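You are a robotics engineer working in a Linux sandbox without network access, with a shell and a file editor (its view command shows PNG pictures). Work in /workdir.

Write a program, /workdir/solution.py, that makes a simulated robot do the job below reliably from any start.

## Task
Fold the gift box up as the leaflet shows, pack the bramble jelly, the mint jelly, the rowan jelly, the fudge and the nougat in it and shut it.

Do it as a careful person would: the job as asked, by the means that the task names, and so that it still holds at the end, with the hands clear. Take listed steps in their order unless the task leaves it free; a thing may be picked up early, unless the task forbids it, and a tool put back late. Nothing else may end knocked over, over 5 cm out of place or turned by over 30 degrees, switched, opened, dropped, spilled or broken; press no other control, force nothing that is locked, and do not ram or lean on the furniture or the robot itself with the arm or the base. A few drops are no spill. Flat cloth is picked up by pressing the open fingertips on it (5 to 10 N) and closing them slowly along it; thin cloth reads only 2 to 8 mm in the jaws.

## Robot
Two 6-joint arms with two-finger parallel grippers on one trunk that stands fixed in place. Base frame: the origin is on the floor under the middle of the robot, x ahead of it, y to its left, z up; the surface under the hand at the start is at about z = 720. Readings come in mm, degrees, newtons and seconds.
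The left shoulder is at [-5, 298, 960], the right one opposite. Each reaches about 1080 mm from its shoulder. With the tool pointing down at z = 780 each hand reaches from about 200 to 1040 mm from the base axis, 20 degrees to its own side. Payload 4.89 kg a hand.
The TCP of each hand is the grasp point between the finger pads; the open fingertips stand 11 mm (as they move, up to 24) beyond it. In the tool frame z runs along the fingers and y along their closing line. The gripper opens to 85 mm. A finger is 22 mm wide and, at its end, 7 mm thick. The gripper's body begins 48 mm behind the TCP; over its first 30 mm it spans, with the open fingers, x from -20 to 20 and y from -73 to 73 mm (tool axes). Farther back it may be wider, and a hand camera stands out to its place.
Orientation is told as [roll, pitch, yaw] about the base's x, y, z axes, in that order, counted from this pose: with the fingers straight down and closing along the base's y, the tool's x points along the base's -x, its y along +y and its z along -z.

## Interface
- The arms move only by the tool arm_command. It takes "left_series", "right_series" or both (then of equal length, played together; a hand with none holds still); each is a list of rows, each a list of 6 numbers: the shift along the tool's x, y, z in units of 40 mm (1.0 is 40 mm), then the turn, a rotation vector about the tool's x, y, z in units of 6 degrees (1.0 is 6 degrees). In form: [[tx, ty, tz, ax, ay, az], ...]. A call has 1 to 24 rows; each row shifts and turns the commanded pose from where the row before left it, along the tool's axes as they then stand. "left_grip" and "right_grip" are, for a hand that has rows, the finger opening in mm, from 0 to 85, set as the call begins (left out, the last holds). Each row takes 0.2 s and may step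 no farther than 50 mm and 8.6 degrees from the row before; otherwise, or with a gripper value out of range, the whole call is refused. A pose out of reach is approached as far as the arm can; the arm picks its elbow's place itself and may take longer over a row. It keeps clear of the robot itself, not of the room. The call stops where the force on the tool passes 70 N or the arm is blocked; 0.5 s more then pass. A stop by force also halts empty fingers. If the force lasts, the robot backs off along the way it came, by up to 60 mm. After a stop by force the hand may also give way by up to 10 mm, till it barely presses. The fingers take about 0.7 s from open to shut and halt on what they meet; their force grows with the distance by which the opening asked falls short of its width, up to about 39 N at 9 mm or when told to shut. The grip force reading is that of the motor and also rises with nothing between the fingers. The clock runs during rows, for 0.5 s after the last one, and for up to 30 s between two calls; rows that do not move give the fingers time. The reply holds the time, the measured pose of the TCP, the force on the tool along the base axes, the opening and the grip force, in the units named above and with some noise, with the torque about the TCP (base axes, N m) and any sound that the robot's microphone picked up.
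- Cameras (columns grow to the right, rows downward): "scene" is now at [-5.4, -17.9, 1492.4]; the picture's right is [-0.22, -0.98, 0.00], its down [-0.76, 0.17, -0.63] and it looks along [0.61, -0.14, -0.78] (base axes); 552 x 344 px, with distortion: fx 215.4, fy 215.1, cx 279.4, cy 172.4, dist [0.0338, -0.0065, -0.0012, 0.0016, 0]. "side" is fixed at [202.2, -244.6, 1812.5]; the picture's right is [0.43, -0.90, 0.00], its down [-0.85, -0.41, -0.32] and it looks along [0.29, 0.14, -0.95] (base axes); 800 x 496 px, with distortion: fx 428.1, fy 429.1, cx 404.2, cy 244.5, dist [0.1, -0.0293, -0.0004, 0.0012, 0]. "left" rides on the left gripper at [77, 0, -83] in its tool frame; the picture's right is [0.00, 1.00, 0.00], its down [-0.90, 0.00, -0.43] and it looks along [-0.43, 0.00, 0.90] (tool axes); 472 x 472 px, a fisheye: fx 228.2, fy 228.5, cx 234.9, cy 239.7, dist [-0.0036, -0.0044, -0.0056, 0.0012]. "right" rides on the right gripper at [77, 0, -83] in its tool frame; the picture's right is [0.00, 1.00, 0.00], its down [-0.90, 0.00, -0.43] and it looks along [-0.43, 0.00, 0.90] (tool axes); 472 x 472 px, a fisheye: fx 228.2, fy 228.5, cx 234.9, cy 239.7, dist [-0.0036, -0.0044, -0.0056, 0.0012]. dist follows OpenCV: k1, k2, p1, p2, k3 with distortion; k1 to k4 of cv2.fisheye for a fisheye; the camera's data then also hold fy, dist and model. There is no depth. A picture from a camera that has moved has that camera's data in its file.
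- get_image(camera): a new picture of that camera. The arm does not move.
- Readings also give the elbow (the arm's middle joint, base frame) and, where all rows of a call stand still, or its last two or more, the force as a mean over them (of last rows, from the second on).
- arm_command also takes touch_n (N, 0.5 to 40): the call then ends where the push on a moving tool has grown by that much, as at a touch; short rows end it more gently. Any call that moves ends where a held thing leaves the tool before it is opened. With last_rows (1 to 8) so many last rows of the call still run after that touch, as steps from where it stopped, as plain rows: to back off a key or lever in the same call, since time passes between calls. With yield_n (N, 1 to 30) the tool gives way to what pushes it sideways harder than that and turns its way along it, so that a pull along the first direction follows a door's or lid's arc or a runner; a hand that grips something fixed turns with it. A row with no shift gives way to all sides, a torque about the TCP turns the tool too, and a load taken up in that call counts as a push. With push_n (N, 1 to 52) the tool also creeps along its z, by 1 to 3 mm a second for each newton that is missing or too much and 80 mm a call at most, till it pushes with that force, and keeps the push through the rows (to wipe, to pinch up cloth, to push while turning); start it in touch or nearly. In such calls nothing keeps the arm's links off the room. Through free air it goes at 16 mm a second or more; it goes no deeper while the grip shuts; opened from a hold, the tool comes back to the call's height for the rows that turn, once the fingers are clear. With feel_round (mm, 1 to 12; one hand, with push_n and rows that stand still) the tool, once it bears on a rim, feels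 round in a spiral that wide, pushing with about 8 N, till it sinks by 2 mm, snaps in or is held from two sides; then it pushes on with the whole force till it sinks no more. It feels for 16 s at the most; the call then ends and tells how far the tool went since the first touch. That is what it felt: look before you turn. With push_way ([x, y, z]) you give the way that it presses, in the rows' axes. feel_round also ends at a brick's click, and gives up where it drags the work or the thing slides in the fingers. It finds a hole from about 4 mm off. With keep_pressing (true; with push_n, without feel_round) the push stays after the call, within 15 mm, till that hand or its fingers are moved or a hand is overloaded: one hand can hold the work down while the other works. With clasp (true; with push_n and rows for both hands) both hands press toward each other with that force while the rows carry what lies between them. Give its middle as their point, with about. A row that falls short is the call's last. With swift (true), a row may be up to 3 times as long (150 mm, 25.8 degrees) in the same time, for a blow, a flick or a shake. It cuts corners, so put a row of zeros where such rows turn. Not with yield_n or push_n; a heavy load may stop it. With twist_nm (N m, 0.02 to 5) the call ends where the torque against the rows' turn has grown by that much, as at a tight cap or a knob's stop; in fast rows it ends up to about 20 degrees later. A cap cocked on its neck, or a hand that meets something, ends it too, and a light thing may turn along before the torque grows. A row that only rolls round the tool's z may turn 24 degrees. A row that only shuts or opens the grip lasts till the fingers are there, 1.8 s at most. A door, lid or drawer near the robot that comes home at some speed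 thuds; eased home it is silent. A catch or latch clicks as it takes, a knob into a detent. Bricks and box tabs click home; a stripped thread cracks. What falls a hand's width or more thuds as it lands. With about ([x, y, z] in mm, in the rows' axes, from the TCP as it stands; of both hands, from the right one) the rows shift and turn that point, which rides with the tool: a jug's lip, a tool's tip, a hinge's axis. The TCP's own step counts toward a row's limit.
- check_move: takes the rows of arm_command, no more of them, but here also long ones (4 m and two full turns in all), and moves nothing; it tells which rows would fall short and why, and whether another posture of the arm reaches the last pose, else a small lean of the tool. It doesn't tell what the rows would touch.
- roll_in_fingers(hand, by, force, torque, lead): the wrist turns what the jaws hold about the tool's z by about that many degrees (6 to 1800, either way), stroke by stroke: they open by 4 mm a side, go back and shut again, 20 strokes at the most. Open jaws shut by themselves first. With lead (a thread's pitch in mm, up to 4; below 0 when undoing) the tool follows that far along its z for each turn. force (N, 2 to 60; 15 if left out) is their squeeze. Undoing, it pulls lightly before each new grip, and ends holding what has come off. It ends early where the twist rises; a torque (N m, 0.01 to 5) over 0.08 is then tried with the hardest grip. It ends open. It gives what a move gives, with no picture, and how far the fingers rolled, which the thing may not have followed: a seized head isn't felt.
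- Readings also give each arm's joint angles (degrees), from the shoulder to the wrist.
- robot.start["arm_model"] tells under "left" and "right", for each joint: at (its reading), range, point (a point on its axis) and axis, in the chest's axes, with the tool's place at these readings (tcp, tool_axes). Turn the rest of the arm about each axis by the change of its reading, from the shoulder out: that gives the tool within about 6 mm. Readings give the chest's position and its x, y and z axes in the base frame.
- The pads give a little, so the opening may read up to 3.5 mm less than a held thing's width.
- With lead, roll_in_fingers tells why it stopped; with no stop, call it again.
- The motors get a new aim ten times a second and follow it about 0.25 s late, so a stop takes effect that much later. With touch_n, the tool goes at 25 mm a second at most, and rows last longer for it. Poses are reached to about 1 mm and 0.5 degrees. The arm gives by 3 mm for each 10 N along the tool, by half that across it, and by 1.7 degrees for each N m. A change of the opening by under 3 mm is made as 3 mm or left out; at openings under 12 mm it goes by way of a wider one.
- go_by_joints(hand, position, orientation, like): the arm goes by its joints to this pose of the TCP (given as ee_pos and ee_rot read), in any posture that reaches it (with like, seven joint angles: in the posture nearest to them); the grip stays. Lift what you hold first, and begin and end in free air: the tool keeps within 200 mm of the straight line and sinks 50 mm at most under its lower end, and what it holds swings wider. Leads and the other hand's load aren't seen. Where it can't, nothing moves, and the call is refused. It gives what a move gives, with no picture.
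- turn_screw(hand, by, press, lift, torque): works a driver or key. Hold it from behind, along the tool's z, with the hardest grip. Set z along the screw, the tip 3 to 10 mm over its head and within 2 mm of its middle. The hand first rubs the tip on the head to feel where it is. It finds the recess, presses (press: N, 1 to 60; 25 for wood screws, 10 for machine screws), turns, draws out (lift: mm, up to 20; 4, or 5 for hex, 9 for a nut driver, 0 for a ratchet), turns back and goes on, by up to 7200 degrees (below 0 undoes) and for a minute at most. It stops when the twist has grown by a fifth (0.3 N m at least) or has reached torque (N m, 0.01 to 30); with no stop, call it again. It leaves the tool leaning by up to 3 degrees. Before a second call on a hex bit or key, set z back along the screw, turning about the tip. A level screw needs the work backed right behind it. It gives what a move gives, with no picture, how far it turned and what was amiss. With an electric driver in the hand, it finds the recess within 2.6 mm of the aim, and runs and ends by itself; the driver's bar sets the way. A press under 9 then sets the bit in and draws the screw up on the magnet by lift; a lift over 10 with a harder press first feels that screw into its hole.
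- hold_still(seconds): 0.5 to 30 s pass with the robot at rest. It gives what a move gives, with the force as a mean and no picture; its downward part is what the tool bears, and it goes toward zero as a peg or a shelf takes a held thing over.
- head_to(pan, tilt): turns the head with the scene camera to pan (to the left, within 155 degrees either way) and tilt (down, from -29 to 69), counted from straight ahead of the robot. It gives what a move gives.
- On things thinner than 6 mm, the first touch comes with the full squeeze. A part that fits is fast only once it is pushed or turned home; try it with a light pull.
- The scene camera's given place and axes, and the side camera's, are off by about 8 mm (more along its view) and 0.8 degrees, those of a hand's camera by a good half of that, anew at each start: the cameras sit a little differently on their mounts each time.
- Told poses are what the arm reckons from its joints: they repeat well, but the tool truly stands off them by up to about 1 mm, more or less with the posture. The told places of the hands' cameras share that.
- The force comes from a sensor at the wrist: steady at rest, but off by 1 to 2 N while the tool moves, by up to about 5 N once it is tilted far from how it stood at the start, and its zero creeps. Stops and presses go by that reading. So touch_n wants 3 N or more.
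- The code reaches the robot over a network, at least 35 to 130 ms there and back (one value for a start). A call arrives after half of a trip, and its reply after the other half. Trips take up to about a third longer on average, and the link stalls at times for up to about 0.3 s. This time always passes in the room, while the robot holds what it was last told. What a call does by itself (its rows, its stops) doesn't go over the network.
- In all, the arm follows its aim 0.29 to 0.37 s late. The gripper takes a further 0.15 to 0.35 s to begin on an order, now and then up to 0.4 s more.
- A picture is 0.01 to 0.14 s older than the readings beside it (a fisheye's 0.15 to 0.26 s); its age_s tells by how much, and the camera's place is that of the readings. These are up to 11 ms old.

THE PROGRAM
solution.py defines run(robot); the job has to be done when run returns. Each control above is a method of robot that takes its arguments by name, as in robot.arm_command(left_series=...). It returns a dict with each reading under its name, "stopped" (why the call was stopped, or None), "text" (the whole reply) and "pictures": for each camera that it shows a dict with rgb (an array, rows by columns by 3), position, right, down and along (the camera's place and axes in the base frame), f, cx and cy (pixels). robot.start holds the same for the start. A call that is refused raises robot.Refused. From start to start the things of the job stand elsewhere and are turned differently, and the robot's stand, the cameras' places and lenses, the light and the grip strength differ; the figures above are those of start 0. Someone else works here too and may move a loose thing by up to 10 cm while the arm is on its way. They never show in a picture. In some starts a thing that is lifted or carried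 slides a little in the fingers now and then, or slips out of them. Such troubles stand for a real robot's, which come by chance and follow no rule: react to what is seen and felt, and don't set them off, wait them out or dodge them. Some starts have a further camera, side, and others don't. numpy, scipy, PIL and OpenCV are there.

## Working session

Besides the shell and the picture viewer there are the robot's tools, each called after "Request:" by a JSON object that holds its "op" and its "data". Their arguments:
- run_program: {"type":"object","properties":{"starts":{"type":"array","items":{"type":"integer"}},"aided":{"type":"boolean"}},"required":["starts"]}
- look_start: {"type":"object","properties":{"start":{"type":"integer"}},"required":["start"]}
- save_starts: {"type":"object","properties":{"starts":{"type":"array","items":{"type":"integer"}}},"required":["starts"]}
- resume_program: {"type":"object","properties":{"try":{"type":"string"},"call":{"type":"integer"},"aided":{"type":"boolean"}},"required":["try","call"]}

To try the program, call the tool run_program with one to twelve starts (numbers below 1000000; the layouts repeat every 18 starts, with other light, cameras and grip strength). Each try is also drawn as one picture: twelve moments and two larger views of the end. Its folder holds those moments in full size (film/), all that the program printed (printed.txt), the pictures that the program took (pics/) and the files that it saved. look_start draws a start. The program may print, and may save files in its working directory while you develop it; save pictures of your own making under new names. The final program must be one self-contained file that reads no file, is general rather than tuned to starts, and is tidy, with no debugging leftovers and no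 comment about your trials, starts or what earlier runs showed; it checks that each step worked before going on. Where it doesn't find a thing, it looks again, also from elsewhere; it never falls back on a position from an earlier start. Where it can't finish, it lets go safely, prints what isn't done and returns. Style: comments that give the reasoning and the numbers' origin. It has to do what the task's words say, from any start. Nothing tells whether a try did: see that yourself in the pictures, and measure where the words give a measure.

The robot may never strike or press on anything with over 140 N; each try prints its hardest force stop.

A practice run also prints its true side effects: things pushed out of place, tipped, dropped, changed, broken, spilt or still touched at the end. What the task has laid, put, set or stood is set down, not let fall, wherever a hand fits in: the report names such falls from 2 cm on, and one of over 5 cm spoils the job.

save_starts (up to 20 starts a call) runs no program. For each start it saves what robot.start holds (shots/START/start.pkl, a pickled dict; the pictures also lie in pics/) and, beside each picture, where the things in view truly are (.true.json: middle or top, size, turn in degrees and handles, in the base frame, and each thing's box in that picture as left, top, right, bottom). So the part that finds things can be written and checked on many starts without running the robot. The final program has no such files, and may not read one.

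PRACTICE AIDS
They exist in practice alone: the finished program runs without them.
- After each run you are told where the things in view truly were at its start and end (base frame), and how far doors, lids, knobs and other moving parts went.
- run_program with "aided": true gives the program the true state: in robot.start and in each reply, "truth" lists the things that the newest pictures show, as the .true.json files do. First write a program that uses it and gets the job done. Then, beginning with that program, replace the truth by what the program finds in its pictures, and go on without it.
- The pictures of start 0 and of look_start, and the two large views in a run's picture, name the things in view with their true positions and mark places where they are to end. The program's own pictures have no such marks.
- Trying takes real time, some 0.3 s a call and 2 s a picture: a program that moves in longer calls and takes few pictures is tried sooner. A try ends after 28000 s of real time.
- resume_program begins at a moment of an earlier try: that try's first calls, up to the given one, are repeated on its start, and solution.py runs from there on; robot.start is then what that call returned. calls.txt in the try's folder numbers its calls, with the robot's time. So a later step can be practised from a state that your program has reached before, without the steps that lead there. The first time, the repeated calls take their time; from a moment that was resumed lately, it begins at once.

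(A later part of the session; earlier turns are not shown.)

Request:
{"op": "run_program", "data": {"starts": [400,401,402,403,404,405,406,407,408,409], "aided": false}}

```text
start 400: the program ran to its end; ended at 1247 s after 698 calls; force stops 0; side effects: none; picture: runs/071_start400/film.png
truly, at the start (base frame, mm): gift box middle [756.0, 79.0, 721.0], turned 28.0 degrees; bramble jelly middle [683.0, -218.0, 741.0], turned 133.0 degrees; gift box inside top [755.0, 81.0, 723.0], turned 28.0 degrees; mint jelly middle [634.0, -147.0, 741.0], turned 102.0 degrees; rowan jelly middle [956.0, -177.0, 741.0], turned 61.0 degrees; fudge middle [807.0, 467.0, 732.0], turned -3.0 degrees; nougat middle [1008.0, 534.0, 732.0], turned -124.0 degrees; gift box left front ear middle [703.0, -78.0, 721.0], turned to -0.0 degrees (shut 90.0, open 0.0); gift box inner wall middle [837.0, -70.0, 721.0], turned to -0.0 degrees (shut 90.0, open 0.0); gift box left side middle [649.0, 21.0, 721.0], turned to 0.0 degrees (shut 90.0, open 0.0); gift box wall top middle [823.0, -45.0, 721.0], turned to -0.0 degrees (shut 90.0, open 0.0); gift box front wall middle [810.0, -19.0, 721.0], turned to -0.0 degrees (shut 90.0, open 0.0); gift box lid flap middle [603.0, 362.0, 721.0], turned to 0.0 degrees (shut 90.0, open 0.0)
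truly, at the end (base frame, mm): gift box middle [742.0, -109.0, 721.0], turned 1.0 degrees; bramble jelly middle [686.0, -76.0, 744.0], turned 136.0 degrees; gift box inside top [742.0, -108.0, 723.0], turned 1.0 degrees; mint jelly middle [740.0, -74.0, 744.0], turned 107.0 degrees; rowan jelly middle [800.0, -72.0, 744.0], turned 62.0 degrees; fudge middle [710.0, -136.0, 735.0], turned 91.0 degrees; nougat middle [775.0, -136.0, 735.0], turned -89.0 degrees; gift box left front ear middle [676.0, -194.0, 747.0], turned to 89.6 degrees (shut 90.0, open 0.0); gift box wall top middle [744.0, -193.0, 772.0], turned to 93.2 degrees (shut 90.0, open 0.0); gift box left lid wing middle [650.0, -107.0, 751.0], turned to 91.4 degrees (shut 90.0, open 0.0); gift box left side middle [645.0, -111.0, 747.0], turned to 89.7 degrees (shut 90.0, open 0.0); gift box right back ear middle [808.0, -25.0, 747.0], turned to 89.5 degrees (shut 90.0, open 0.0); gift box back wall middle [740.0, -22.0, 747.0], turned to 87.6 degrees (shut 90.0, open 0.0); gift box lid flap middle [743.0, -185.0, 749.0], turned to 86.4 degrees (shut 90.0, open 0.0); gift box front wall middle [744.0, -196.0, 747.0], turned to 89.5 degrees (shut 90.0, open 0.0); gift box inner wall middle [744.0, -189.0, 747.0], turned to 86.0 degrees (shut 90.0, open 0.0)
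truly, parts that move: gift box left front ear turns from 90 (shut) to 0 (open) degrees: -0 at the start, -2.4 to 137.1 on the way, 89.6 at the end; gift box inner wall turns from 90 (shut) to 0 (open) degrees: -0 at the start, -0 to 109 on the way, 86 at the end; gift box left side turns from 90 (shut) to 0 (open) degrees: 0 at the start, 0 to 135.6 on the way, 89.7 at the end; gift box wall top turns from 90 (shut) to 0 (open) degrees: -0 at the start, -0 to 93.8 on the way, 93.2 at the end; gift box front wall turns from 90 (shut) to 0 (open) degrees: -0 at the start, -0 to 95.8 on the way, 89.5 at the end; gift box lid flap turns from 90 (shut) to 0 (open) degrees: 0 at the start, 0 to 134.8 on the way, 86.4 at the end; gift box lid turns from 90 (shut) to 0 (open) degrees: -0 at the start, -2.1 to 93.5 on the way, 93.3 at the end; gift box right lid wing turns from 90 (shut) to 0 (open) degrees: 0 at the start, 0 to 155.1 on the way, 92.1 at the end
Trying to lay the blank within reach: the fingers met something beside the mint jelly.
Trying to pack the nougat: the nougat is not in the fingers.
Trying to pack the nougat: the nougat is not in the fingers.
The box is folded, packed and shut.

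start 401: the program ran to its end; ended at 989 s after 531 calls; force stops 0; side effects: none; picture: runs/071_start401/film.png
truly, at the start (base frame, mm): gift box middle [651.0, -85.0, 721.0], turned -16.0 degrees; bramble jelly middle [534.0, -313.0, 741.0], turned -76.0 degrees; gift box inside top [651.0, -83.0, 723.0], turned -16.0 degrees; mint jelly middle [660.0, -321.0, 741.0], turned -140.0 degrees; rowan jelly middle [730.0, -427.0, 741.0], turned -149.0 degrees; fudge middle [750.0, 506.0, 732.0], turned 84.0 degrees; nougat middle [727.0, 339.0, 732.0], turned 2.0 degrees; gift box lid middle [712.0, 126.0, 721.0], turned to 0.0 degrees (shut 90.0, open 0.0); gift box left lid wing middle [605.0, 160.0, 721.0], turned to 0.0 degrees (shut 90.0, open 0.0); gift box inner wall middle [604.0, -248.0, 721.0], turned to -0.0 degrees (shut 90.0, open 0.0); gift box lid flap middle [740.0, 224.0, 721.0], turned to 0.0 degrees (shut 90.0, open 0.0); gift box wall top middle [611.0, -220.0, 721.0], turned to -0.0 degrees (shut 90.0, open 0.0); gift box back wall middle [682.0, 23.0, 721.0], turned to -0.0 degrees (shut 90.0, open 0.0); gift box left back ear middle [565.0, 56.0, 721.0], turned to 0.0 degrees (shut 90.0, open 0.0); gift box front wall middle [620.0, -193.0, 721.0], turned to -0.0 degrees (shut 90.0, open 0.0); gift box right lid wing middle [820.0, 98.0, 721.0], turned to 0.0 degrees (shut 90.0, open 0.0)
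truly, at the end (base frame, mm): gift box middle [654.0, -95.0, 721.0], turned -2.0 degrees; bramble jelly middle [600.0, -54.0, 744.0], turned -77.0 degrees; gift box inside top [654.0, -93.0, 723.0], turned -2.0 degrees; mint jelly middle [657.0, -56.0, 744.0], turned -140.0 degrees; rowan jelly middle [715.0, -58.0, 744.0], turned -150.0 degrees; fudge middle [619.0, -121.0, 735.0], turned 88.0 degrees; nougat middle [686.0, -123.0, 735.0], turned 87.0 degrees; gift box left front ear middle [583.0, -176.0, 747.0], turned to 89.6 degrees (shut 90.0, open 0.0); gift box wall top middle [651.0, -178.0, 772.0], turned to 90.7 degrees (shut 90.0, open 0.0); gift box left lid wing middle [563.0, -88.0, 753.0], turned to 92.4 degrees (shut 90.0, open 0.0); gift box left side middle [557.0, -91.0, 747.0], turned to 89.5 degrees (shut 90.0, open 0.0); gift box lid flap middle [651.0, -170.0, 753.0], turned to 87.6 degrees (shut 90.0, open 0.0); gift box right back ear middle [725.0, -14.0, 747.0], turned to 89.4 degrees (shut 90.0, open 0.0); gift box back wall middle [657.0, -7.0, 747.0], turned to 87.5 degrees (shut 90.0, open 0.0); gift box front wall middle [651.0, -182.0, 747.0], turned to 89.4 degrees (shut 90.0, open 0.0); gift box inner wall middle [651.0, -174.0, 747.0], turned to 88.5 degrees (shut 90.0, open 0.0)
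truly, parts that move: gift box lid turns from 90 (shut) to 0 (open) degrees: 0 at the start, -1.9 to 92.1 on the way, 92.1 at the end; gift box left lid wing turns from 90 (shut) to 0 (open) degrees: 0 at the start, 0 to 155.6 on the way, 92.4 at the end; gift box inner wall turns from 90 (shut) to 0 (open) degrees: -0 at the start, -0 to 109 on the way, 88.5 at the end; gift box lid flap turns from 90 (shut) to 0 (open) degrees: 0 at the start, 0 to 134.6 on the way, 87.6 at the end; gift box wall top turns from 90 (shut) to 0 (open) degrees: -0 at the start, -0 to 90.9 on the way, 90.7 at the end; gift box back wall turns from 90 (shut) to 0 (open) degrees: -0 at the start, -0.1 to 87.5 on the way, 87.5 at the end; gift box left back ear turns from 90 (shut) to 0 (open) degrees: 0 at the start, -4.9 to 148.3 on the way, 87.9 at the end; gift box front wall turns from 90 (shut) to 0 (open) degrees: -0 at the start, -0 to 95.1 on the way, 89.4 at the end
The box is folded, packed and shut.

start 402: the program ran to its end; ended at 1043 s after 562 calls; force stops 0; side effects: none; picture: runs/071_start402/film.png
truly, at the start (base frame, mm): gift box middle [799.0, -60.0, 721.0], turned -8.0 degrees; bramble jelly middle [639.0, -256.0, 741.0], turned 76.0 degrees; gift box inside top [800.0, -58.0, 723.0], turned -8.0 degrees; mint jelly middle [701.0, -352.0, 741.0], turned -115.0 degrees; rowan jelly middle [740.0, -453.0, 741.0], turned -149.0 degrees; fudge middle [775.0, 403.0, 732.0], turned -109.0 degrees; nougat middle [899.0, 429.0, 732.0], turned 29.0 degrees; gift box left lid wing middle [721.0, 177.0, 721.0], turned to 0.0 degrees (shut 90.0, open 0.0); gift box left back ear middle [695.0, 68.0, 721.0], turned to 0.0 degrees (shut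 90.0, open 0.0); gift box left side middle [678.0, -42.0, 721.0], turned to 0.0 degrees (shut 90.0, open 0.0); gift box lid middle [832.0, 157.0, 721.0], turned to 0.0 degrees (shut 90.0, open 0.0); gift box back wall middle [816.0, 51.0, 721.0], turned to -0.0 degrees (shut 90.0, open 0.0); gift box left front ear middle [662.0, -153.0, 721.0], turned to -0.0 degrees (shut 90.0, open 0.0); gift box lid flap middle [847.0, 258.0, 721.0], turned to 0.0 degrees (shut 90.0, open 0.0); gift box inner wall middle [774.0, -228.0, 721.0], turned to -0.0 degrees (shut 90.0, open 0.0); gift box wall top middle [779.0, -200.0, 721.0], turned to -0.0 degrees (shut 90.0, open 0.0)
truly, at the end (base frame, mm): gift box middle [736.0, -82.0, 721.0], turned -1.0 degrees; bramble jelly middle [682.0, -42.0, 744.0], turned 74.0 degrees; gift box inside top [736.0, -80.0, 723.0], turned -1.0 degrees; mint jelly middle [739.0, -44.0, 744.0], turned -116.0 degrees; rowan jelly middle [794.0, -45.0, 744.0], turned -151.0 degrees; fudge middle [704.0, -109.0, 735.0], turned -91.0 degrees; nougat middle [769.0, -111.0, 735.0], turned 88.0 degrees; gift box left front ear middle [667.0, -164.0, 747.0], turned to 89.6 degrees (shut 90.0, open 0.0); gift box wall top middle [734.0, -165.0, 772.0], turned to 93.7 degrees (shut 90.0, open 0.0); gift box left lid wing middle [644.0, -76.0, 753.0], turned to 90.2 degrees (shut 90.0, open 0.0); gift box left side middle [639.0, -80.0, 747.0], turned to 89.7 degrees (shut 90.0, open 0.0); gift box lid flap middle [734.0, -157.0, 751.0], turned to 87.2 degrees (shut 90.0, open 0.0); gift box right back ear middle [806.0, 0.0, 747.0], turned to 89.4 degrees (shut 90.0, open 0.0); gift box back wall middle [738.0, 6.0, 747.0], turned to 87.5 degrees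 (shut 90.0, open 0.0); gift box front wall middle [734.0, -169.0, 747.0], turned to 89.5 degrees (shut 90.0, open 0.0); gift box inner wall middle [734.0, -162.0, 747.0], turned to 85.5 degrees (shut 90.0, open 0.0)
truly, parts that move: gift box left lid wing turns from 90 (shut) to 0 (open) degrees: 0 at the start, 0 to 151.9 on the way, 90.2 at the end; gift box left back ear turns from 90 (shut) to 0 (open) degrees: 0 at the start, -4.1 to 148.3 on the way, 87.7 at the end; gift box left side turns from 90 (shut) to 0 (open) degrees: 0 at the start, 0 to 136.5 on the way, 89.7 at the end; gift box lid turns from 90 (shut) to 0 (open) degrees: 0 at the start, -1.9 to 92.5 on the way, 92.5 at the end; gift box back wall turns from 90 (shut) to 0 (open) degrees: -0 at the start, -0.2 to 87.5 on the way, 87.5 at the end; gift box left front ear turns from 90 (shut) to 0 (open) degrees: -0 at the start, -4.1 to 140.1 on the way, 89.6 at the end; gift box lid flap turns from 90 (shut) to 0 (open) degrees: 0 at the start, 0 to 134.6 on the way, 87.2 at the end; gift box inner wall turns from 90 (shut) to 0 (open) degrees: -0 at the start, -0 to 109 on the way, 85.5 at the end
The box is folded, packed and shut.

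start 403: the program ran to its end; ended at 979 s after 512 calls; force stops 0; side effects: none; picture: runs/071_start403/film.png
truly, at the start (base frame, mm): gift box middle [748.0, -156.0, 721.0], turned 24.0 degrees; bramble jelly middle [621.0, -339.0, 741.0], turned 102.0 degrees; gift box inside top [747.0, -155.0, 723.0], turned 24.0 degrees; mint jelly middle [781.0, -437.0, 741.0], turned 7.0 degrees; rowan jelly middle [851.0, -392.0, 741.0], turned 159.0 degrees; fudge middle [779.0, 364.0, 732.0], turned -37.0 degrees; nougat middle [898.0, 295.0, 732.0], turned -10.0 degrees; gift box left side middle [636.0, -205.0, 721.0], turned to 0.0 degrees (shut 90.0, open 0.0); gift box left front ear middle [681.0, -308.0, 721.0], turned to -0.0 degrees (shut 90.0, open 0.0); gift box lid flap middle [618.0, 138.0, 721.0], turned to 0.0 degrees (shut 90.0, open 0.0); gift box left lid wing middle [555.0, 2.0, 721.0], turned to 0.0 degrees (shut 90.0, open 0.0); gift box lid middle [659.0, 45.0, 721.0], turned to -0.0 degrees (shut 90.0, open 0.0); gift box left back ear middle [591.0, -103.0, 721.0], turned to 0.0 degrees (shut 90.0, open 0.0); gift box right lid wing middle [760.0, 93.0, 721.0], turned to 0.0 degrees (shut 90.0, open 0.0); gift box front wall middle [793.0, -259.0, 721.0], turned to -0.0 degrees (shut 90.0, open 0.0); gift box wall top middle [805.0, -285.0, 721.0], turned to -0.0 degrees (shut 90.0, open 0.0)
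truly, at the end (base frame, mm): gift box middle [736.0, -104.0, 721.0], turned 1.0 degrees; bramble jelly middle [681.0, -68.0, 744.0], turned 102.0 degrees; gift box inside top [736.0, -102.0, 723.0], turned 1.0 degrees; mint jelly middle [736.0, -66.0, 744.0], turned 9.0 degrees; rowan jelly middle [796.0, -66.0, 744.0], turned 160.0 degrees; fudge middle [705.0, -132.0, 735.0], turned -89.0 degrees; nougat middle [770.0, -135.0, 735.0], turned -90.0 degrees; gift box left front ear middle [670.0, -188.0, 747.0], turned to 89.6 degrees (shut 90.0, open 0.0); gift box wall top middle [737.0, -187.0, 772.0], turned to 91.5 degrees (shut 90.0, open 0.0); gift box left lid wing middle [645.0, -101.0, 753.0], turned to 91.6 degrees (shut 90.0, open 0.0); gift box left side middle [640.0, -105.0, 747.0], turned to 89.5 degrees (shut 90.0, open 0.0); gift box lid flap middle [737.0, -179.0, 751.0], turned to 87.2 degrees (shut 90.0, open 0.0); gift box right back ear middle [804.0, -20.0, 747.0], turned to 89.4 degrees (shut 90.0, open 0.0); gift box back wall middle [736.0, -16.0, 747.0], turned to 87.5 degrees (shut 90.0, open 0.0); gift box front wall middle [737.0, -191.0, 747.0], turned to 89.4 degrees (shut 90.0, open 0.0); gift box inner wall middle [737.0, -184.0, 747.0], turned to 87.7 degrees (shut 90.0, open 0.0)
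truly, parts that move: gift box left side turns from 90 (shut) to 0 (open) degrees: 0 at the start, 0 to 136.6 on the way, 89.5 at the end; gift box left front ear turns from 90 (shut) to 0 (open) degrees: -0 at the start, -4.3 to 139 on the way, 89.6 at the end; gift box lid flap turns from 90 (shut) to 0 (open) degrees: 0 at the start, 0 to 135.2 on the way, 87.2 at the end; gift box left lid wing turns from 90 (shut) to 0 (open) degrees: 0 at the start, 0 to 154.2 on the way, 91.6 at the end; gift box lid turns from 90 (shut) to 0 (open) degrees: -0 at the start, -2 to 92.5 on the way, 92.5 at the end; gift box left back ear turns from 90 (shut) to 0 (open) degrees: 0 at the start, -4.2 to 147.2 on the way, 87.1 at the end; gift box right lid wing turns from 90 (shut) to 0 (open) degrees: 0 at the start, 0 to 153 on the way, 90.8 at the end; gift box front wall turns from 90 (shut) to 0 (open) degrees: -0 at the start, -0 to 95.6 on the way, 89.4 at the end
The box is folded, packed and shut.

start 404: the program ran to its end; ended at 981 s after 503 calls; force stops 0; side effects: none; picture: runs/071_start404/film.png
truly, at the start (base frame, mm): gift box middle [681.0, -118.0, 721.0], turned 4.0 degrees; bramble jelly middle [603.0, -516.0, 741.0], turned 145.0 degrees; gift box inside top [681.0, -116.0, 723.0], turned 4.0 degrees; mint jelly middle [887.0, -340.0, 741.0], turned -55.0 degrees; rowan jelly middle [692.0, -398.0, 741.0], turned -157.0 degrees; fudge middle [920.0, 266.0, 732.0], turned -22.0 degrees; nougat middle [756.0, 344.0, 732.0], turned 180.0 degrees; gift box left lid wing middle [555.0, 97.0, 721.0], turned to 0.0 degrees (shut 90.0, open 0.0); gift box lid middle [667.0, 101.0, 721.0], turned to 0.0 degrees (shut 90.0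, open 0.0); gift box left back ear middle [552.0, -14.0, 721.0], turned to 0.0 degrees (shut 90.0, open 0.0); gift box lid flap middle [661.0, 203.0, 721.0], turned to 0.0 degrees (shut 90.0, open 0.0); gift box left front ear middle [566.0, -238.0, 721.0], turned to -0.0 degrees (shut 90.0, open 0.0); gift box back wall middle [674.0, -6.0, 721.0], turned to -0.0 degrees (shut 90.0, open 0.0); gift box inner wall middle [691.0, -287.0, 721.0], turned to -0.0 degrees (shut 90.0, open 0.0); gift box right lid wing middle [778.0, 111.0, 721.0], turned to 0.0 degrees (shut 90.0, open 0.0); gift box wall top middle [690.0, -259.0, 721.0], turned to -0.0 degrees (shut 90.0, open 0.0)
truly, at the end (base frame, mm): gift box middle [713.0, -129.0, 721.0], turned 0.0 degrees; bramble jelly middle [656.0, -94.0, 744.0], turned 146.0 degrees; gift box inside top [713.0, -127.0, 723.0], turned 0.0 degrees; mint jelly middle [712.0, -92.0, 744.0], turned -54.0 degrees; rowan jelly middle [771.0, -92.0, 744.0], turned -156.0 degrees; fudge middle [680.0, -163.0, 735.0], turned -90.0 degrees; nougat middle [745.0, -158.0, 735.0], turned -90.0 degrees; gift box left front ear middle [646.0, -213.0, 747.0], turned to 89.6 degrees (shut 90.0, open 0.0); gift box wall top middle [713.0, -213.0, 772.0], turned to 93.4 degrees (shut 90.0, open 0.0); gift box left lid wing middle [621.0, -126.0, 752.0], turned to 92.6 degrees (shut 90.0, open 0.0); gift box left side middle [616.0, -130.0, 747.0], turned to 89.7 degrees (shut 90.0, open 0.0); gift box right back ear middle [780.0, -45.0, 747.0], turned to 89.4 degrees (shut 90.0, open 0.0); gift box lid flap middle [713.0, -204.0, 751.0], turned to 87.1 degrees (shut 90.0, open 0.0); gift box back wall middle [712.0, -41.0, 747.0], turned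 to 87.5 degrees (shut 90.0, open 0.0); gift box front wall middle [713.0, -216.0, 747.0], turned to 89.5 degrees (shut 90.0, open 0.0); gift box inner wall middle [713.0, -209.0, 747.0], turned to 85.8 degrees (shut 90.0, open 0.0)
truly, parts that move: gift box left lid wing turns from 90 (shut) to 0 (open) degrees: 0 at the start, 0 to 155.8 on the way, 92.6 at the end; gift box lid turns from 90 (shut) to 0 (open) degrees: 0 at the start, -2 to 92.8 on the way, 92.6 at the end; gift box left back ear turns from 90 (shut) to 0 (open) degrees: 0 at the start, -2.8 to 150.3 on the way, 89.1 at the end; gift box lid flap turns from 90 (shut) to 0 (open) degrees: 0 at the start, 0 to 134.5 on the way, 87.1 at the end; gift box left front ear turns from 90 (shut) to 0 (open) degrees: -0 at the start, -2.8 to 140.3 on the way, 89.6 at the end; gift box back wall turns from 90 (shut) to 0 (open) degrees: -0 at the start, -0.1 to 87.5 on the way, 87.5 at the end; gift box inner wall turns from 90 (shut) to 0 (open) degrees: -0 at the start, -0 to 109.1 on the way, 85.8 at the end; gift box right lid wing turns from 90 (shut) to 0 (open) degrees: 0 at the start, 0 to 153.3 on the way, 91 at the end
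The box is folded, packed and shut.

start 405: the program ran to its end; ended at 1260 s after 683 calls; force stops 0; side effects: none; picture: runs/071_start405/film.png
truly, at the start (base frame, mm): gift box middle [770.0, 81.0, 721.0], turned 5.0 degrees; bramble jelly middle [736.0, -249.0, 741.0], turned 6.0 degrees; gift box inside top [770.0, 83.0, 723.0], turned 5.0 degrees; mint jelly middle [776.0, -421.0, 741.0], turned 12.0 degrees; rowan jelly middle [974.0, -219.0, 741.0], turned 171.0 degrees; fudge middle [724.0, 503.0, 732.0], turned -142.0 degrees; nougat middle [847.0, 489.0, 732.0], turned 38.0 degrees; gift box left front ear middle [657.0, -41.0, 721.0], turned to -0.0 degrees (shut 90.0, open 0.0); gift box left lid wing middle [641.0, 294.0, 721.0], turned to 0.0 degrees (shut 90.0, open 0.0); gift box lid middle [752.0, 300.0, 721.0], turned to 0.0 degrees (shut 90.0, open 0.0); gift box lid flap middle [744.0, 402.0, 721.0], turned to 0.0 degrees (shut 90.0, open 0.0); gift box left back ear middle [639.0, 183.0, 721.0], turned to 0.0 degrees (shut 90.0, open 0.0); gift box back wall middle [761.0, 193.0, 721.0], turned to -0.0 degrees (shut 90.0, open 0.0); gift box left side middle [648.0, 71.0, 721.0], turned to 0.0 degrees (shut 90.0, open 0.0); gift box inner wall middle [784.0, -88.0, 721.0], turned to -0.0 degrees (shut 90.0, open 0.0); gift box wall top middle [781.0, -60.0, 721.0], turned to -0.0 degrees (shut 90.0, open 0.0)
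truly, at the end (base frame, mm): gift box middle [736.0, -101.0, 721.0], turned -1.0 degrees; bramble jelly middle [679.0, -64.0, 744.0], turned 6.0 degrees; gift box inside top [736.0, -100.0, 723.0], turned -1.0 degrees; mint jelly middle [735.0, -63.0, 744.0], turned 13.0 degrees; rowan jelly middle [795.0, -63.0, 744.0], turned 167.0 degrees; fudge middle [703.0, -129.0, 735.0], turned -91.0 degrees; nougat middle [770.0, -128.0, 735.0], turned 89.0 degrees; gift box left front ear middle [667.0, -184.0, 747.0], turned to 89.6 degrees (shut 90.0, open 0.0); gift box wall top middle [734.0, -185.0, 772.0], turned to 92.5 degrees (shut 90.0, open 0.0); gift box left lid wing middle [644.0, -96.0, 753.0], turned to 90.6 degrees (shut 90.0, open 0.0); gift box left side middle [639.0, -100.0, 747.0], turned to 89.5 degrees (shut 90.0, open 0.0); gift box lid flap middle [734.0, -177.0, 751.0], turned to 87.2 degrees (shut 90.0, open 0.0); gift box right back ear middle [805.0, -19.0, 747.0], turned to 89.4 degrees (shut 90.0, open 0.0); gift box back wall middle [737.0, -14.0, 747.0], turned to 87.5 degrees (shut 90.0, open 0.0); gift box front wall middle [734.0, -188.0, 747.0], turned to 89.5 degrees (shut 90.0, open 0.0); gift box inner wall middle [734.0, -181.0, 747.0], turned to 86.7 degrees (shut 90.0, open 0.0)
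truly, parts that move: gift box left front ear turns from 90 (shut) to 0 (open) degrees: -0 at the start, -3.5 to 141.5 on the way, 89.6 at the end; gift box left lid wing turns from 90 (shut) to 0 (open) degrees: 0 at the start, 0 to 152.6 on the way, 90.6 at the end; gift box lid turns from 90 (shut) to 0 (open) degrees: 0 at the start, -2.5 to 92.4 on the way, 92.4 at the end; gift box lid flap turns from 90 (shut) to 0 (open) degrees: 0 at the start, 0 to 133.3 on the way, 87.2 at the end; gift box left back ear turns from 90 (shut) to 0 (open) degrees: 0 at the start, -3.5 to 148.8 on the way, 88 at the end; gift box back wall turns from 90 (shut) to 0 (open) degrees: -0 at the start, -0.2 to 87.5 on the way, 87.5 at the end; gift box left side turns from 90 (shut) to 0 (open) degrees: 0 at the start, 0 to 136.2 on the way, 89.5 at the end; gift box inner wall turns from 90 (shut) to 0 (open) degrees: -0 at the start, -0 to 108.6 on the way, 86.7 at the end
Trying to pack the bramble jelly: the fingers met something beside the bramble jelly.
Trying to pack the nougat: the nougat is not in the fingers.
The box is folded, packed and shut.

start 406: the program ran to its end; ended at 995 s after 540 calls; force stops 0; side effects: none; picture: runs/071_start406/film.png
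truly, at the start (base frame, mm): gift box middle [667.0, -80.0, 721.0], turned 27.0 degrees; bramble jelly middle [592.0, -433.0, 741.0], turned 179.0 degrees; gift box inside top [666.0, -78.0, 723.0], turned 27.0 degrees; mint jelly middle [729.0, -502.0, 741.0], turned 74.0 degrees; rowan jelly middle [513.0, -271.0, 741.0], turned 109.0 degrees; fudge middle [655.0, 289.0, 732.0], turned -168.0 degrees; nougat middle [887.0, 341.0, 732.0], turned 138.0 degrees; gift box right lid wing middle [666.0, 170.0, 721.0], turned to 0.0 degrees (shut 90.0, open 0.0); gift box lid middle [568.0, 116.0, 721.0], turned to -0.0 degrees (shut 90.0, open 0.0); gift box right back ear middle [725.0, 75.0, 721.0], turned to 0.0 degrees (shut 90.0, open 0.0); gift box lid flap middle [522.0, 208.0, 721.0], turned to 0.0 degrees (shut 90.0, open 0.0); gift box left front ear middle [609.0, -235.0, 721.0], turned to -0.0 degrees (shut 90.0, open 0.0); gift box back wall middle [616.0, 21.0, 721.0], turned to -0.0 degrees (shut 90.0, open 0.0); gift box left lid wing middle [467.0, 69.0, 721.0], turned to 0.0 degrees (shut 90.0, open 0.0); gift box right side middle [776.0, -24.0, 721.0], turned to 0.0 degrees (shut 90.0, open 0.0); gift box left side middle [558.0, -135.0, 721.0], turned to 0.0 degrees (shut 90.0, open 0.0)
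truly, at the end (base frame, mm): gift box middle [666.0, -85.0, 721.0], turned 2.0 degrees; bramble jelly middle [610.0, -51.0, 744.0], turned -179.0 degrees; gift box inside top [666.0, -83.0, 723.0], turned 2.0 degrees; mint jelly middle [667.0, -48.0, 744.0], turned 77.0 degrees; rowan jelly middle [724.0, -46.0, 744.0], turned 111.0 degrees; fudge middle [636.0, -113.0, 735.0], turned -88.0 degrees; nougat middle [700.0, -115.0, 735.0], turned 92.0 degrees; gift box left front ear middle [601.0, -170.0, 747.0], turned to 89.6 degrees (shut 90.0, open 0.0); gift box wall top middle [669.0, -168.0, 772.0], turned to 92.8 degrees (shut 90.0, open 0.0); gift box left lid wing middle [575.0, -84.0, 753.0], turned to 92.6 degrees (shut 90.0, open 0.0); gift box left side middle [569.0, -87.0, 747.0], turned to 89.6 degrees (shut 90.0, open 0.0); gift box lid flap middle [668.0, -160.0, 753.0], turned to 87.6 degrees (shut 90.0, open 0.0); gift box right back ear middle [732.0, 1.0, 747.0], turned to 89.4 degrees (shut 90.0, open 0.0); gift box back wall middle [663.0, 3.0, 747.0], turned to 87.5 degrees (shut 90.0, open 0.0); gift box front wall middle [669.0, -171.0, 747.0], turned to 89.5 degrees (shut 90.0, open 0.0); gift box inner wall middle [668.0, -164.0, 747.0], turned to 86.4 degrees (shut 90.0, open 0.0)
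truly, parts that move: gift box right lid wing turns from 90 (shut) to 0 (open) degrees: 0 at the start, 0 to 154.5 on the way, 91.7 at the end; gift box lid turns from 90 (shut) to 0 (open) degrees: -0 at the start, -2 to 92 on the way, 92 at the end; gift box right back ear turns from 90 (shut) to 0 (open) degrees: 0 at the start, -0.1 to 145.6 on the way, 89.4 at the end; gift box lid flap turns from 90 (shut) to 0 (open) degrees: 0 at the start, 0 to 135.7 on the way, 87.6 at the end; gift box left front ear turns from 90 (shut) to 0 (open) degrees: -0 at the start, -4.3 to 138.2 on the way, 89.6 at the end; gift box back wall turns from 90 (shut) to 0 (open) degrees: -0 at the start, -0.1 to 87.5 on the way, 87.5 at the end; gift box left lid wing turns from 90 (shut) to 0 (open) degrees: 0 at the start, 0 to 155.9 on the way, 92.6 at the end; gift box right side turns from 90 (shut) to 0 (open) degrees: 0 at the start, 0 to 134.1 on the way, 89.5 at the end
The box is folded, packed and shut.

start 407: the program ran to its end; ended at 994 s after 556 calls; force stops 0; side effects: none; picture: runs/071_start407/film.png
truly, at the start (base frame, mm): gift box middle [630.0, -29.0, 721.0], turned 32.0 degrees; bramble jelly middle [634.0, -435.0, 741.0], turned 129.0 degrees; gift box inside top [629.0, -28.0, 723.0], turned 32.0 degrees; mint jelly middle [882.0, -152.0, 741.0], turned -57.0 degrees; rowan jelly middle [786.0, -330.0, 741.0], turned -51.0 degrees; fudge middle [788.0, 468.0, 732.0], turned -179.0 degrees; nougat middle [582.0, 485.0, 732.0], turned 58.0 degrees; gift box right lid wing middle [607.0, 219.0, 721.0], turned to 0.0 degrees (shut 90.0, open 0.0); gift box right back ear middle [674.0, 130.0, 721.0], turned to 0.0 degrees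 (shut 90.0, open 0.0); gift box inner wall middle [720.0, -173.0, 721.0], turned to -0.0 degrees (shut 90.0, open 0.0); gift box left front ear middle [586.0, -189.0, 721.0], turned to -0.0 degrees (shut 90.0, open 0.0); gift box wall top middle [705.0, -149.0, 721.0], turned to -0.0 degrees (shut 90.0, open 0.0); gift box front wall middle [690.0, -124.0, 721.0], turned to -0.0 degrees (shut 90.0, open 0.0); gift box lid middle [514.0, 157.0, 721.0], turned to -0.0 degrees (shut 90.0, open 0.0); leaflet middle [928.0, 161.0, 853.0], turned -82.0 degrees; gift box back wall middle [570.0, 66.0, 721.0], turned to -0.0 degrees (shut 90.0, open 0.0)
truly, at the end (base frame, mm): gift box middle [615.0, -32.0, 721.0], turned 0.0 degrees; gift box inside top [615.0, -31.0, 723.0], turned 0.0 degrees; mint jelly middle [617.0, 6.0, 744.0], turned -57.0 degrees; rowan jelly middle [675.0, 5.0, 744.0], turned -51.0 degrees; fudge middle [581.0, -59.0, 735.0], turned -90.0 degrees; nougat middle [648.0, -62.0, 735.0], turned 89.0 degrees; gift box left front ear middle [548.0, -116.0, 747.0], turned to 89.6 degrees (shut 90.0, open 0.0); gift box wall top middle [615.0, -116.0, 772.0], turned to 91.9 degrees (shut 90.0, open 0.0); gift box left lid wing middle [524.0, -29.0, 753.0], turned to 91.0 degrees (shut 90.0, open 0.0); gift box left side middle [519.0, -33.0, 747.0], turned to 89.5 degrees (shut 90.0, open 0.0); gift box lid flap middle [615.0, -108.0, 751.0], turned to 87.2 degrees (shut 90.0, open 0.0); gift box right back ear middle [684.0, 51.0, 747.0], turned to 89.4 degrees (shut 90.0, open 0.0); gift box back wall middle [615.0, 55.0, 747.0], turned to 87.5 degrees (shut 90.0, open 0.0); gift box front wall middle [615.0, -119.0, 747.0], turned to 89.4 degrees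 (shut 90.0, open 0.0); gift box inner wall middle [615.0, -112.0, 747.0], turned to 87.3 degrees (shut 90.0, open 0.0); gift box lid middle [615.0, -25.0, 772.0], turned to 92.5 degrees (shut 90.0, open 0.0)
truly, parts that move: gift box right lid wing turns from 90 (shut) to 0 (open) degrees: 0 at the start, 0 to 152.1 on the way, 90.2 at the end; gift box right back ear turns from 90 (shut) to 0 (open) degrees: 0 at the start, -1.9 to 146.6 on the way, 89.4 at the end; gift box inner wall turns from 90 (shut) to 0 (open) degrees: -0 at the start, -0 to 108.9 on the way, 87.3 at the end; gift box left front ear turns from 90 (shut) to 0 (open) degrees: -0 at the start, -3.2 to 140.9 on the way, 89.6 at the end; gift box wall top turns from 90 (shut) to 0 (open) degrees: -0 at the start, -0 to 92.1 on the way, 91.9 at the end; gift box front wall turns from 90 (shut) to 0 (open) degrees: -0 at the start, -0 to 95.8 on the way, 89.4 at the end; gift box lid turns from 90 (shut) to 0 (open) degrees: -0 at the start, -1.8 to 92.5 on the way, 92.5 at the end; gift box back wall turns from 90 (shut) to 0 (open) degrees: -0 at the start, -0.1 to 87.5 on the way, 87.5 at the end
Trying to pack the fudge: the fudge is not in the fingers.
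The box is folded, packed and shut.

start 408: the program ran to its end; ended at 1016 s after 564 calls; force stops 0; side effects: none; picture: runs/071_start408/film.png
truly, at the start (base frame, mm): gift box middle [661.0, -45.0, 721.0], turned 3.0 degrees; bramble jelly middle [672.0, -350.0, 741.0], turned 75.0 degrees; gift box inside top [661.0, -44.0, 723.0], turned 3.0 degrees; mint jelly middle [580.0, -340.0, 741.0], turned -20.0 degrees; rowan jelly middle [832.0, -399.0, 741.0], turned -95.0 degrees; fudge middle [610.0, 479.0, 732.0], turned -22.0 degrees; nougat middle [743.0, 338.0, 732.0], turned -72.0 degrees; gift box inner wall middle [670.0, -215.0, 721.0], turned to -0.0 degrees (shut 90.0, open 0.0); gift box wall top middle [668.0, -186.0, 721.0], turned to -0.0 degrees (shut 90.0, open 0.0); gift box front wall middle [667.0, -157.0, 721.0], turned to -0.0 degrees (shut 90.0, open 0.0); gift box lid middle [650.0, 174.0, 721.0], turned to 0.0 degrees (shut 90.0, open 0.0); gift box left lid wing middle [538.0, 171.0, 721.0], turned to 0.0 degrees (shut 90.0, open 0.0); gift box back wall middle [655.0, 67.0, 721.0], turned to -0.0 degrees (shut 90.0, open 0.0); gift box left front ear middle [545.0, -164.0, 721.0], turned to -0.0 degrees (shut 90.0, open 0.0); gift box left back ear middle [534.0, 60.0, 721.0], turned to 0.0 degrees (shut 90.0, open 0.0); gift box right front ear middle [789.0, -151.0, 721.0], turned to -0.0 degrees (shut 90.0, open 0.0)
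truly, at the end (base frame, mm): gift box middle [686.0, -73.0, 721.0], turned 1.0 degrees; bramble jelly middle [630.0, -38.0, 744.0], turned -134.0 degrees; gift box inside top [686.0, -72.0, 723.0], turned 1.0 degrees; mint jelly middle [686.0, -35.0, 744.0], turned -17.0 degrees; rowan jelly middle [743.0, -36.0, 744.0], turned -94.0 degrees; gift box left front ear middle [620.0, -158.0, 747.0], turned to 89.6 degrees (shut 90.0, open 0.0); gift box wall top middle [687.0, -157.0, 772.0], turned to 92.3 degrees (shut 90.0, open 0.0); gift box left lid wing middle [594.0, -71.0, 753.0], turned to 91.4 degrees (shut 90.0, open 0.0); gift box left side middle [589.0, -75.0, 747.0], turned to 89.5 degrees (shut 90.0, open 0.0); gift box lid flap middle [687.0, -149.0, 753.0], turned to 87.6 degrees (shut 90.0, open 0.0); gift box right back ear middle [753.0, 11.0, 747.0], turned to 89.4 degrees (shut 90.0, open 0.0); gift box front wall middle [687.0, -160.0, 747.0], turned to 89.4 degrees (shut 90.0, open 0.0); gift box inner wall middle [687.0, -153.0, 747.0], turned to 86.9 degrees (shut 90.0, open 0.0); gift box back wall middle [685.0, 14.0, 747.0], turned to 87.5 degrees (shut 90.0, open 0.0); gift box lid middle [686.0, -66.0, 773.0], turned to 92.1 degrees (shut 90.0, open 0.0); gift box left back ear middle [617.0, 9.0, 747.0], turned to 89.4 degrees (shut 90.0, open 0.0)
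truly, parts that move: gift box inner wall turns from 90 (shut) to 0 (open) degrees: -0 at the start, -0 to 109.4 on the way, 86.9 at the end; gift box wall top turns from 90 (shut) to 0 (open) degrees: -0 at the start, -0 to 94.4 on the way, 92.3 at the end; gift box front wall turns from 90 (shut) to 0 (open) degrees: -0 at the start, -0 to 96 on the way, 89.4 at the end; gift box lid turns from 90 (shut) to 0 (open) degrees: 0 at the start, -2.1 to 92.1 on the way, 92.1 at the end; gift box left lid wing turns from 90 (shut) to 0 (open) degrees: 0 at the start, 0 to 153.9 on the way, 91.4 at the end; gift box back wall turns from 90 (shut) to 0 (open) degrees: -0 at the start, -0.2 to 87.5 on the way, 87.5 at the end; gift box left front ear turns from 90 (shut) to 0 (open) degrees: -0 at the start, -2.6 to 138.6 on the way, 89.6 at the end; gift box left back ear turns from 90 (shut) to 0 (open) degrees: 0 at the start, -2.6 to 147.4 on the way, 89.4 at the end
Trying to lay the blank within reach: the nougat is not in the fingers.
Trying to pack the bramble jelly: the bramble jelly is not in the fingers.
The box is folded, packed and shut.

start 409: the program ran to its end; ended at 1159 s after 625 calls; force stops 0; side effects: none; picture: runs/071_start409/film.png
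truly, at the start (base frame, mm): gift box middle [712.0, -84.0, 721.0], turned -2.0 degrees; bramble jelly middle [566.0, -392.0, 741.0], turned 47.0 degrees; gift box inside top [712.0, -83.0, 723.0], turned -2.0 degrees; mint jelly middle [852.0, -454.0, 741.0], turned -39.0 degrees; rowan jelly middle [759.0, -348.0, 741.0], turned 115.0 degrees; fudge middle [606.0, 310.0, 732.0], turned -125.0 degrees; nougat middle [900.0, 342.0, 732.0], turned 74.0 degrees; gift box left lid wing middle [608.0, 142.0, 721.0], turned to 0.0 degrees (shut 90.0, open 0.0); gift box lid flap middle [723.0, 237.0, 721.0], turned to 0.0 degrees (shut 90.0, open 0.0); gift box lid middle [720.0, 135.0, 721.0], turned to 0.0 degrees (shut 90.0, open 0.0); gift box left back ear middle [594.0, 31.0, 721.0], turned to 0.0 degrees (shut 90.0, open 0.0); gift box inner wall middle [706.0, -254.0, 721.0], turned to -0.0 degrees (shut 90.0, open 0.0); gift box back wall middle [716.0, 28.0, 721.0], turned to -0.0 degrees (shut 90.0, open 0.0); gift box wall top middle [707.0, -226.0, 721.0], turned to -0.0 degrees (shut 90.0, open 0.0); gift box left front ear middle [586.0, -193.0, 721.0], turned to -0.0 degrees (shut 90.0, open 0.0); gift box front wall middle [708.0, -197.0, 721.0], turned to -0.0 degrees (shut 90.0, open 0.0)
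truly, at the end (base frame, mm): gift box middle [717.0, -90.0, 721.0], turned 0.0 degrees; bramble jelly middle [662.0, -54.0, 744.0], turned 47.0 degrees; gift box inside top [717.0, -88.0, 723.0], turned 0.0 degrees; mint jelly middle [719.0, -53.0, 744.0], turned -40.0 degrees; rowan jelly middle [777.0, -54.0, 744.0], turned 115.0 degrees; fudge middle [683.0, -118.0, 735.0], turned -90.0 degrees; nougat middle [747.0, -119.0, 735.0], turned 89.0 degrees; gift box left front ear middle [649.0, -173.0, 747.0], turned to 89.6 degrees (shut 90.0, open 0.0); gift box wall top middle [717.0, -174.0, 773.0], turned to 84.1 degrees (shut 90.0, open 0.0); gift box left lid wing middle [626.0, -86.0, 753.0], turned to 91.6 degrees (shut 90.0, open 0.0); gift box left side middle [621.0, -90.0, 747.0], turned to 89.5 degrees (shut 90.0, open 0.0); gift box lid flap middle [717.0, -165.0, 752.0], turned to 87.5 degrees (shut 90.0, open 0.0); gift box right back ear middle [786.0, -7.0, 747.0], turned to 89.4 degrees (shut 90.0, open 0.0); gift box back wall middle [718.0, -2.0, 747.0], turned to 87.5 degrees (shut 90.0, open 0.0); gift box inner wall middle [717.0, -170.0, 748.0], turned to 95.0 degrees (shut 90.0, open 0.0); gift box front wall middle [717.0, -177.0, 747.0], turned to 89.5 degrees (shut 90.0, open 0.0)
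truly, parts that move: gift box left lid wing turns from 90 (shut) to 0 (open) degrees: 0 at the start, 0 to 154.3 on the way, 91.6 at the end; gift box lid flap turns from 90 (shut) to 0 (open) degrees: 0 at the start, 0 to 133.6 on the way, 87.5 at the end; gift box lid turns from 90 (shut) to 0 (open) degrees: 0 at the start, -2.2 to 92.4 on the way, 92.1 at the end; gift box left back ear turns from 90 (shut) to 0 (open) degrees: 0 at the start, -2.8 to 148.9 on the way, 88.4 at the end; gift box inner wall turns from 90 (shut) to 0 (open) degrees: -0 at the start, -0 to 120.1 on the way, 95 at the end; gift box back wall turns from 90 (shut) to 0 (open) degrees: -0 at the start, -0.2 to 87.5 on the way, 87.5 at the end; gift box wall top turns from 90 (shut) to 0 (open) degrees: -0 at the start, -0 to 84.3 on the way, 84.1 at the end; gift box left front ear turns from 90 (shut) to 0 (open) degrees: -0 at the start, -2.8 to 139.2 on the way, 89.6 at the end
Trying to roll over the front wall: the tabs of the front wall did not click.
Trying to roll over the front wall: the tabs of the front wall did not click.
The box is folded, packed and shut.
```

```bash
cd /workdir && python3 - <<'E'
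import glob,os
from PIL import Image, ImageDraw
ims=[]
for s in range(400,410):
    d=f'runs/071_start{s}'
    p=sorted(glob.glob(d+'/pics/*.png'), key=lambda f:int(os.path.basename(f).split('_')[0]))
    im=Image.open(p[-8]).convert('RGB'); ImageDraw.Draw(im).text((5,5),f'{s} {os.path.basename(p[-8])}',fill=(255,255,0))
    ims.append(im.resize((380,380)))
W=Image.new('RGB',(380*5,380*2))
for i,im in enumerate(ims): W.paste(im,(380*(i%5),380*(i//5)))
W.save('pics/a.png')
E
sed -n '/def roll_front_wall/,/def /p' solution.py | head -100; grep -n -i "click" runs/071_start409/calls.txt | head; head -5 runs/071_start409/calls.txt
```

```text
    def roll_front_wall(self):
        """Raise the front wall and crease its two upper folds with shut fingers."""
        arms, scene, hand = self.arms, self.scene, self.front_hand
        edge = WALL_HEIGHT + TOP_WIDTH + INNER_HEIGHT
        tips = Tips(self.frame(0, FRONT_Y, -90), 46)   # both fingers fit between the tabs
        self.get_under(hand, tips, edge)
        self.ramp_up(hand, tips, edge, 30)
        arms.go(hand, *[tips(outer_face(angle, edge - np.interp(angle, (42, 60), (3, 12))),
                             lean=np.interp(angle, (60, 95), (30, 0)), up=np.interp(angle, (42, 60), (20, 0)))
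                        for angle in np.r_[42:97:3]])
        # The wall has pushed the ears square, and its upper creases bend a little under the fingers.
        scene.box.update({'left front ear': 89, 'right front ear': 89, 'wall top': 7, 'inner wall': 6})
        scene.follow(scene.look(), {'front wall': 88})
        if scene.box['front wall'] < 65:
            raise Trouble('the front wall did not come up')
        finger = Tips(self.frame(0, FRONT_Y, -90), 0)

        def on_edge(front, total):
1 1.6 s arm_command
2 3.5 s arm_command
3 4.7 s hold_still
4 4.8 s get_image
5 4.9 s get_image
```

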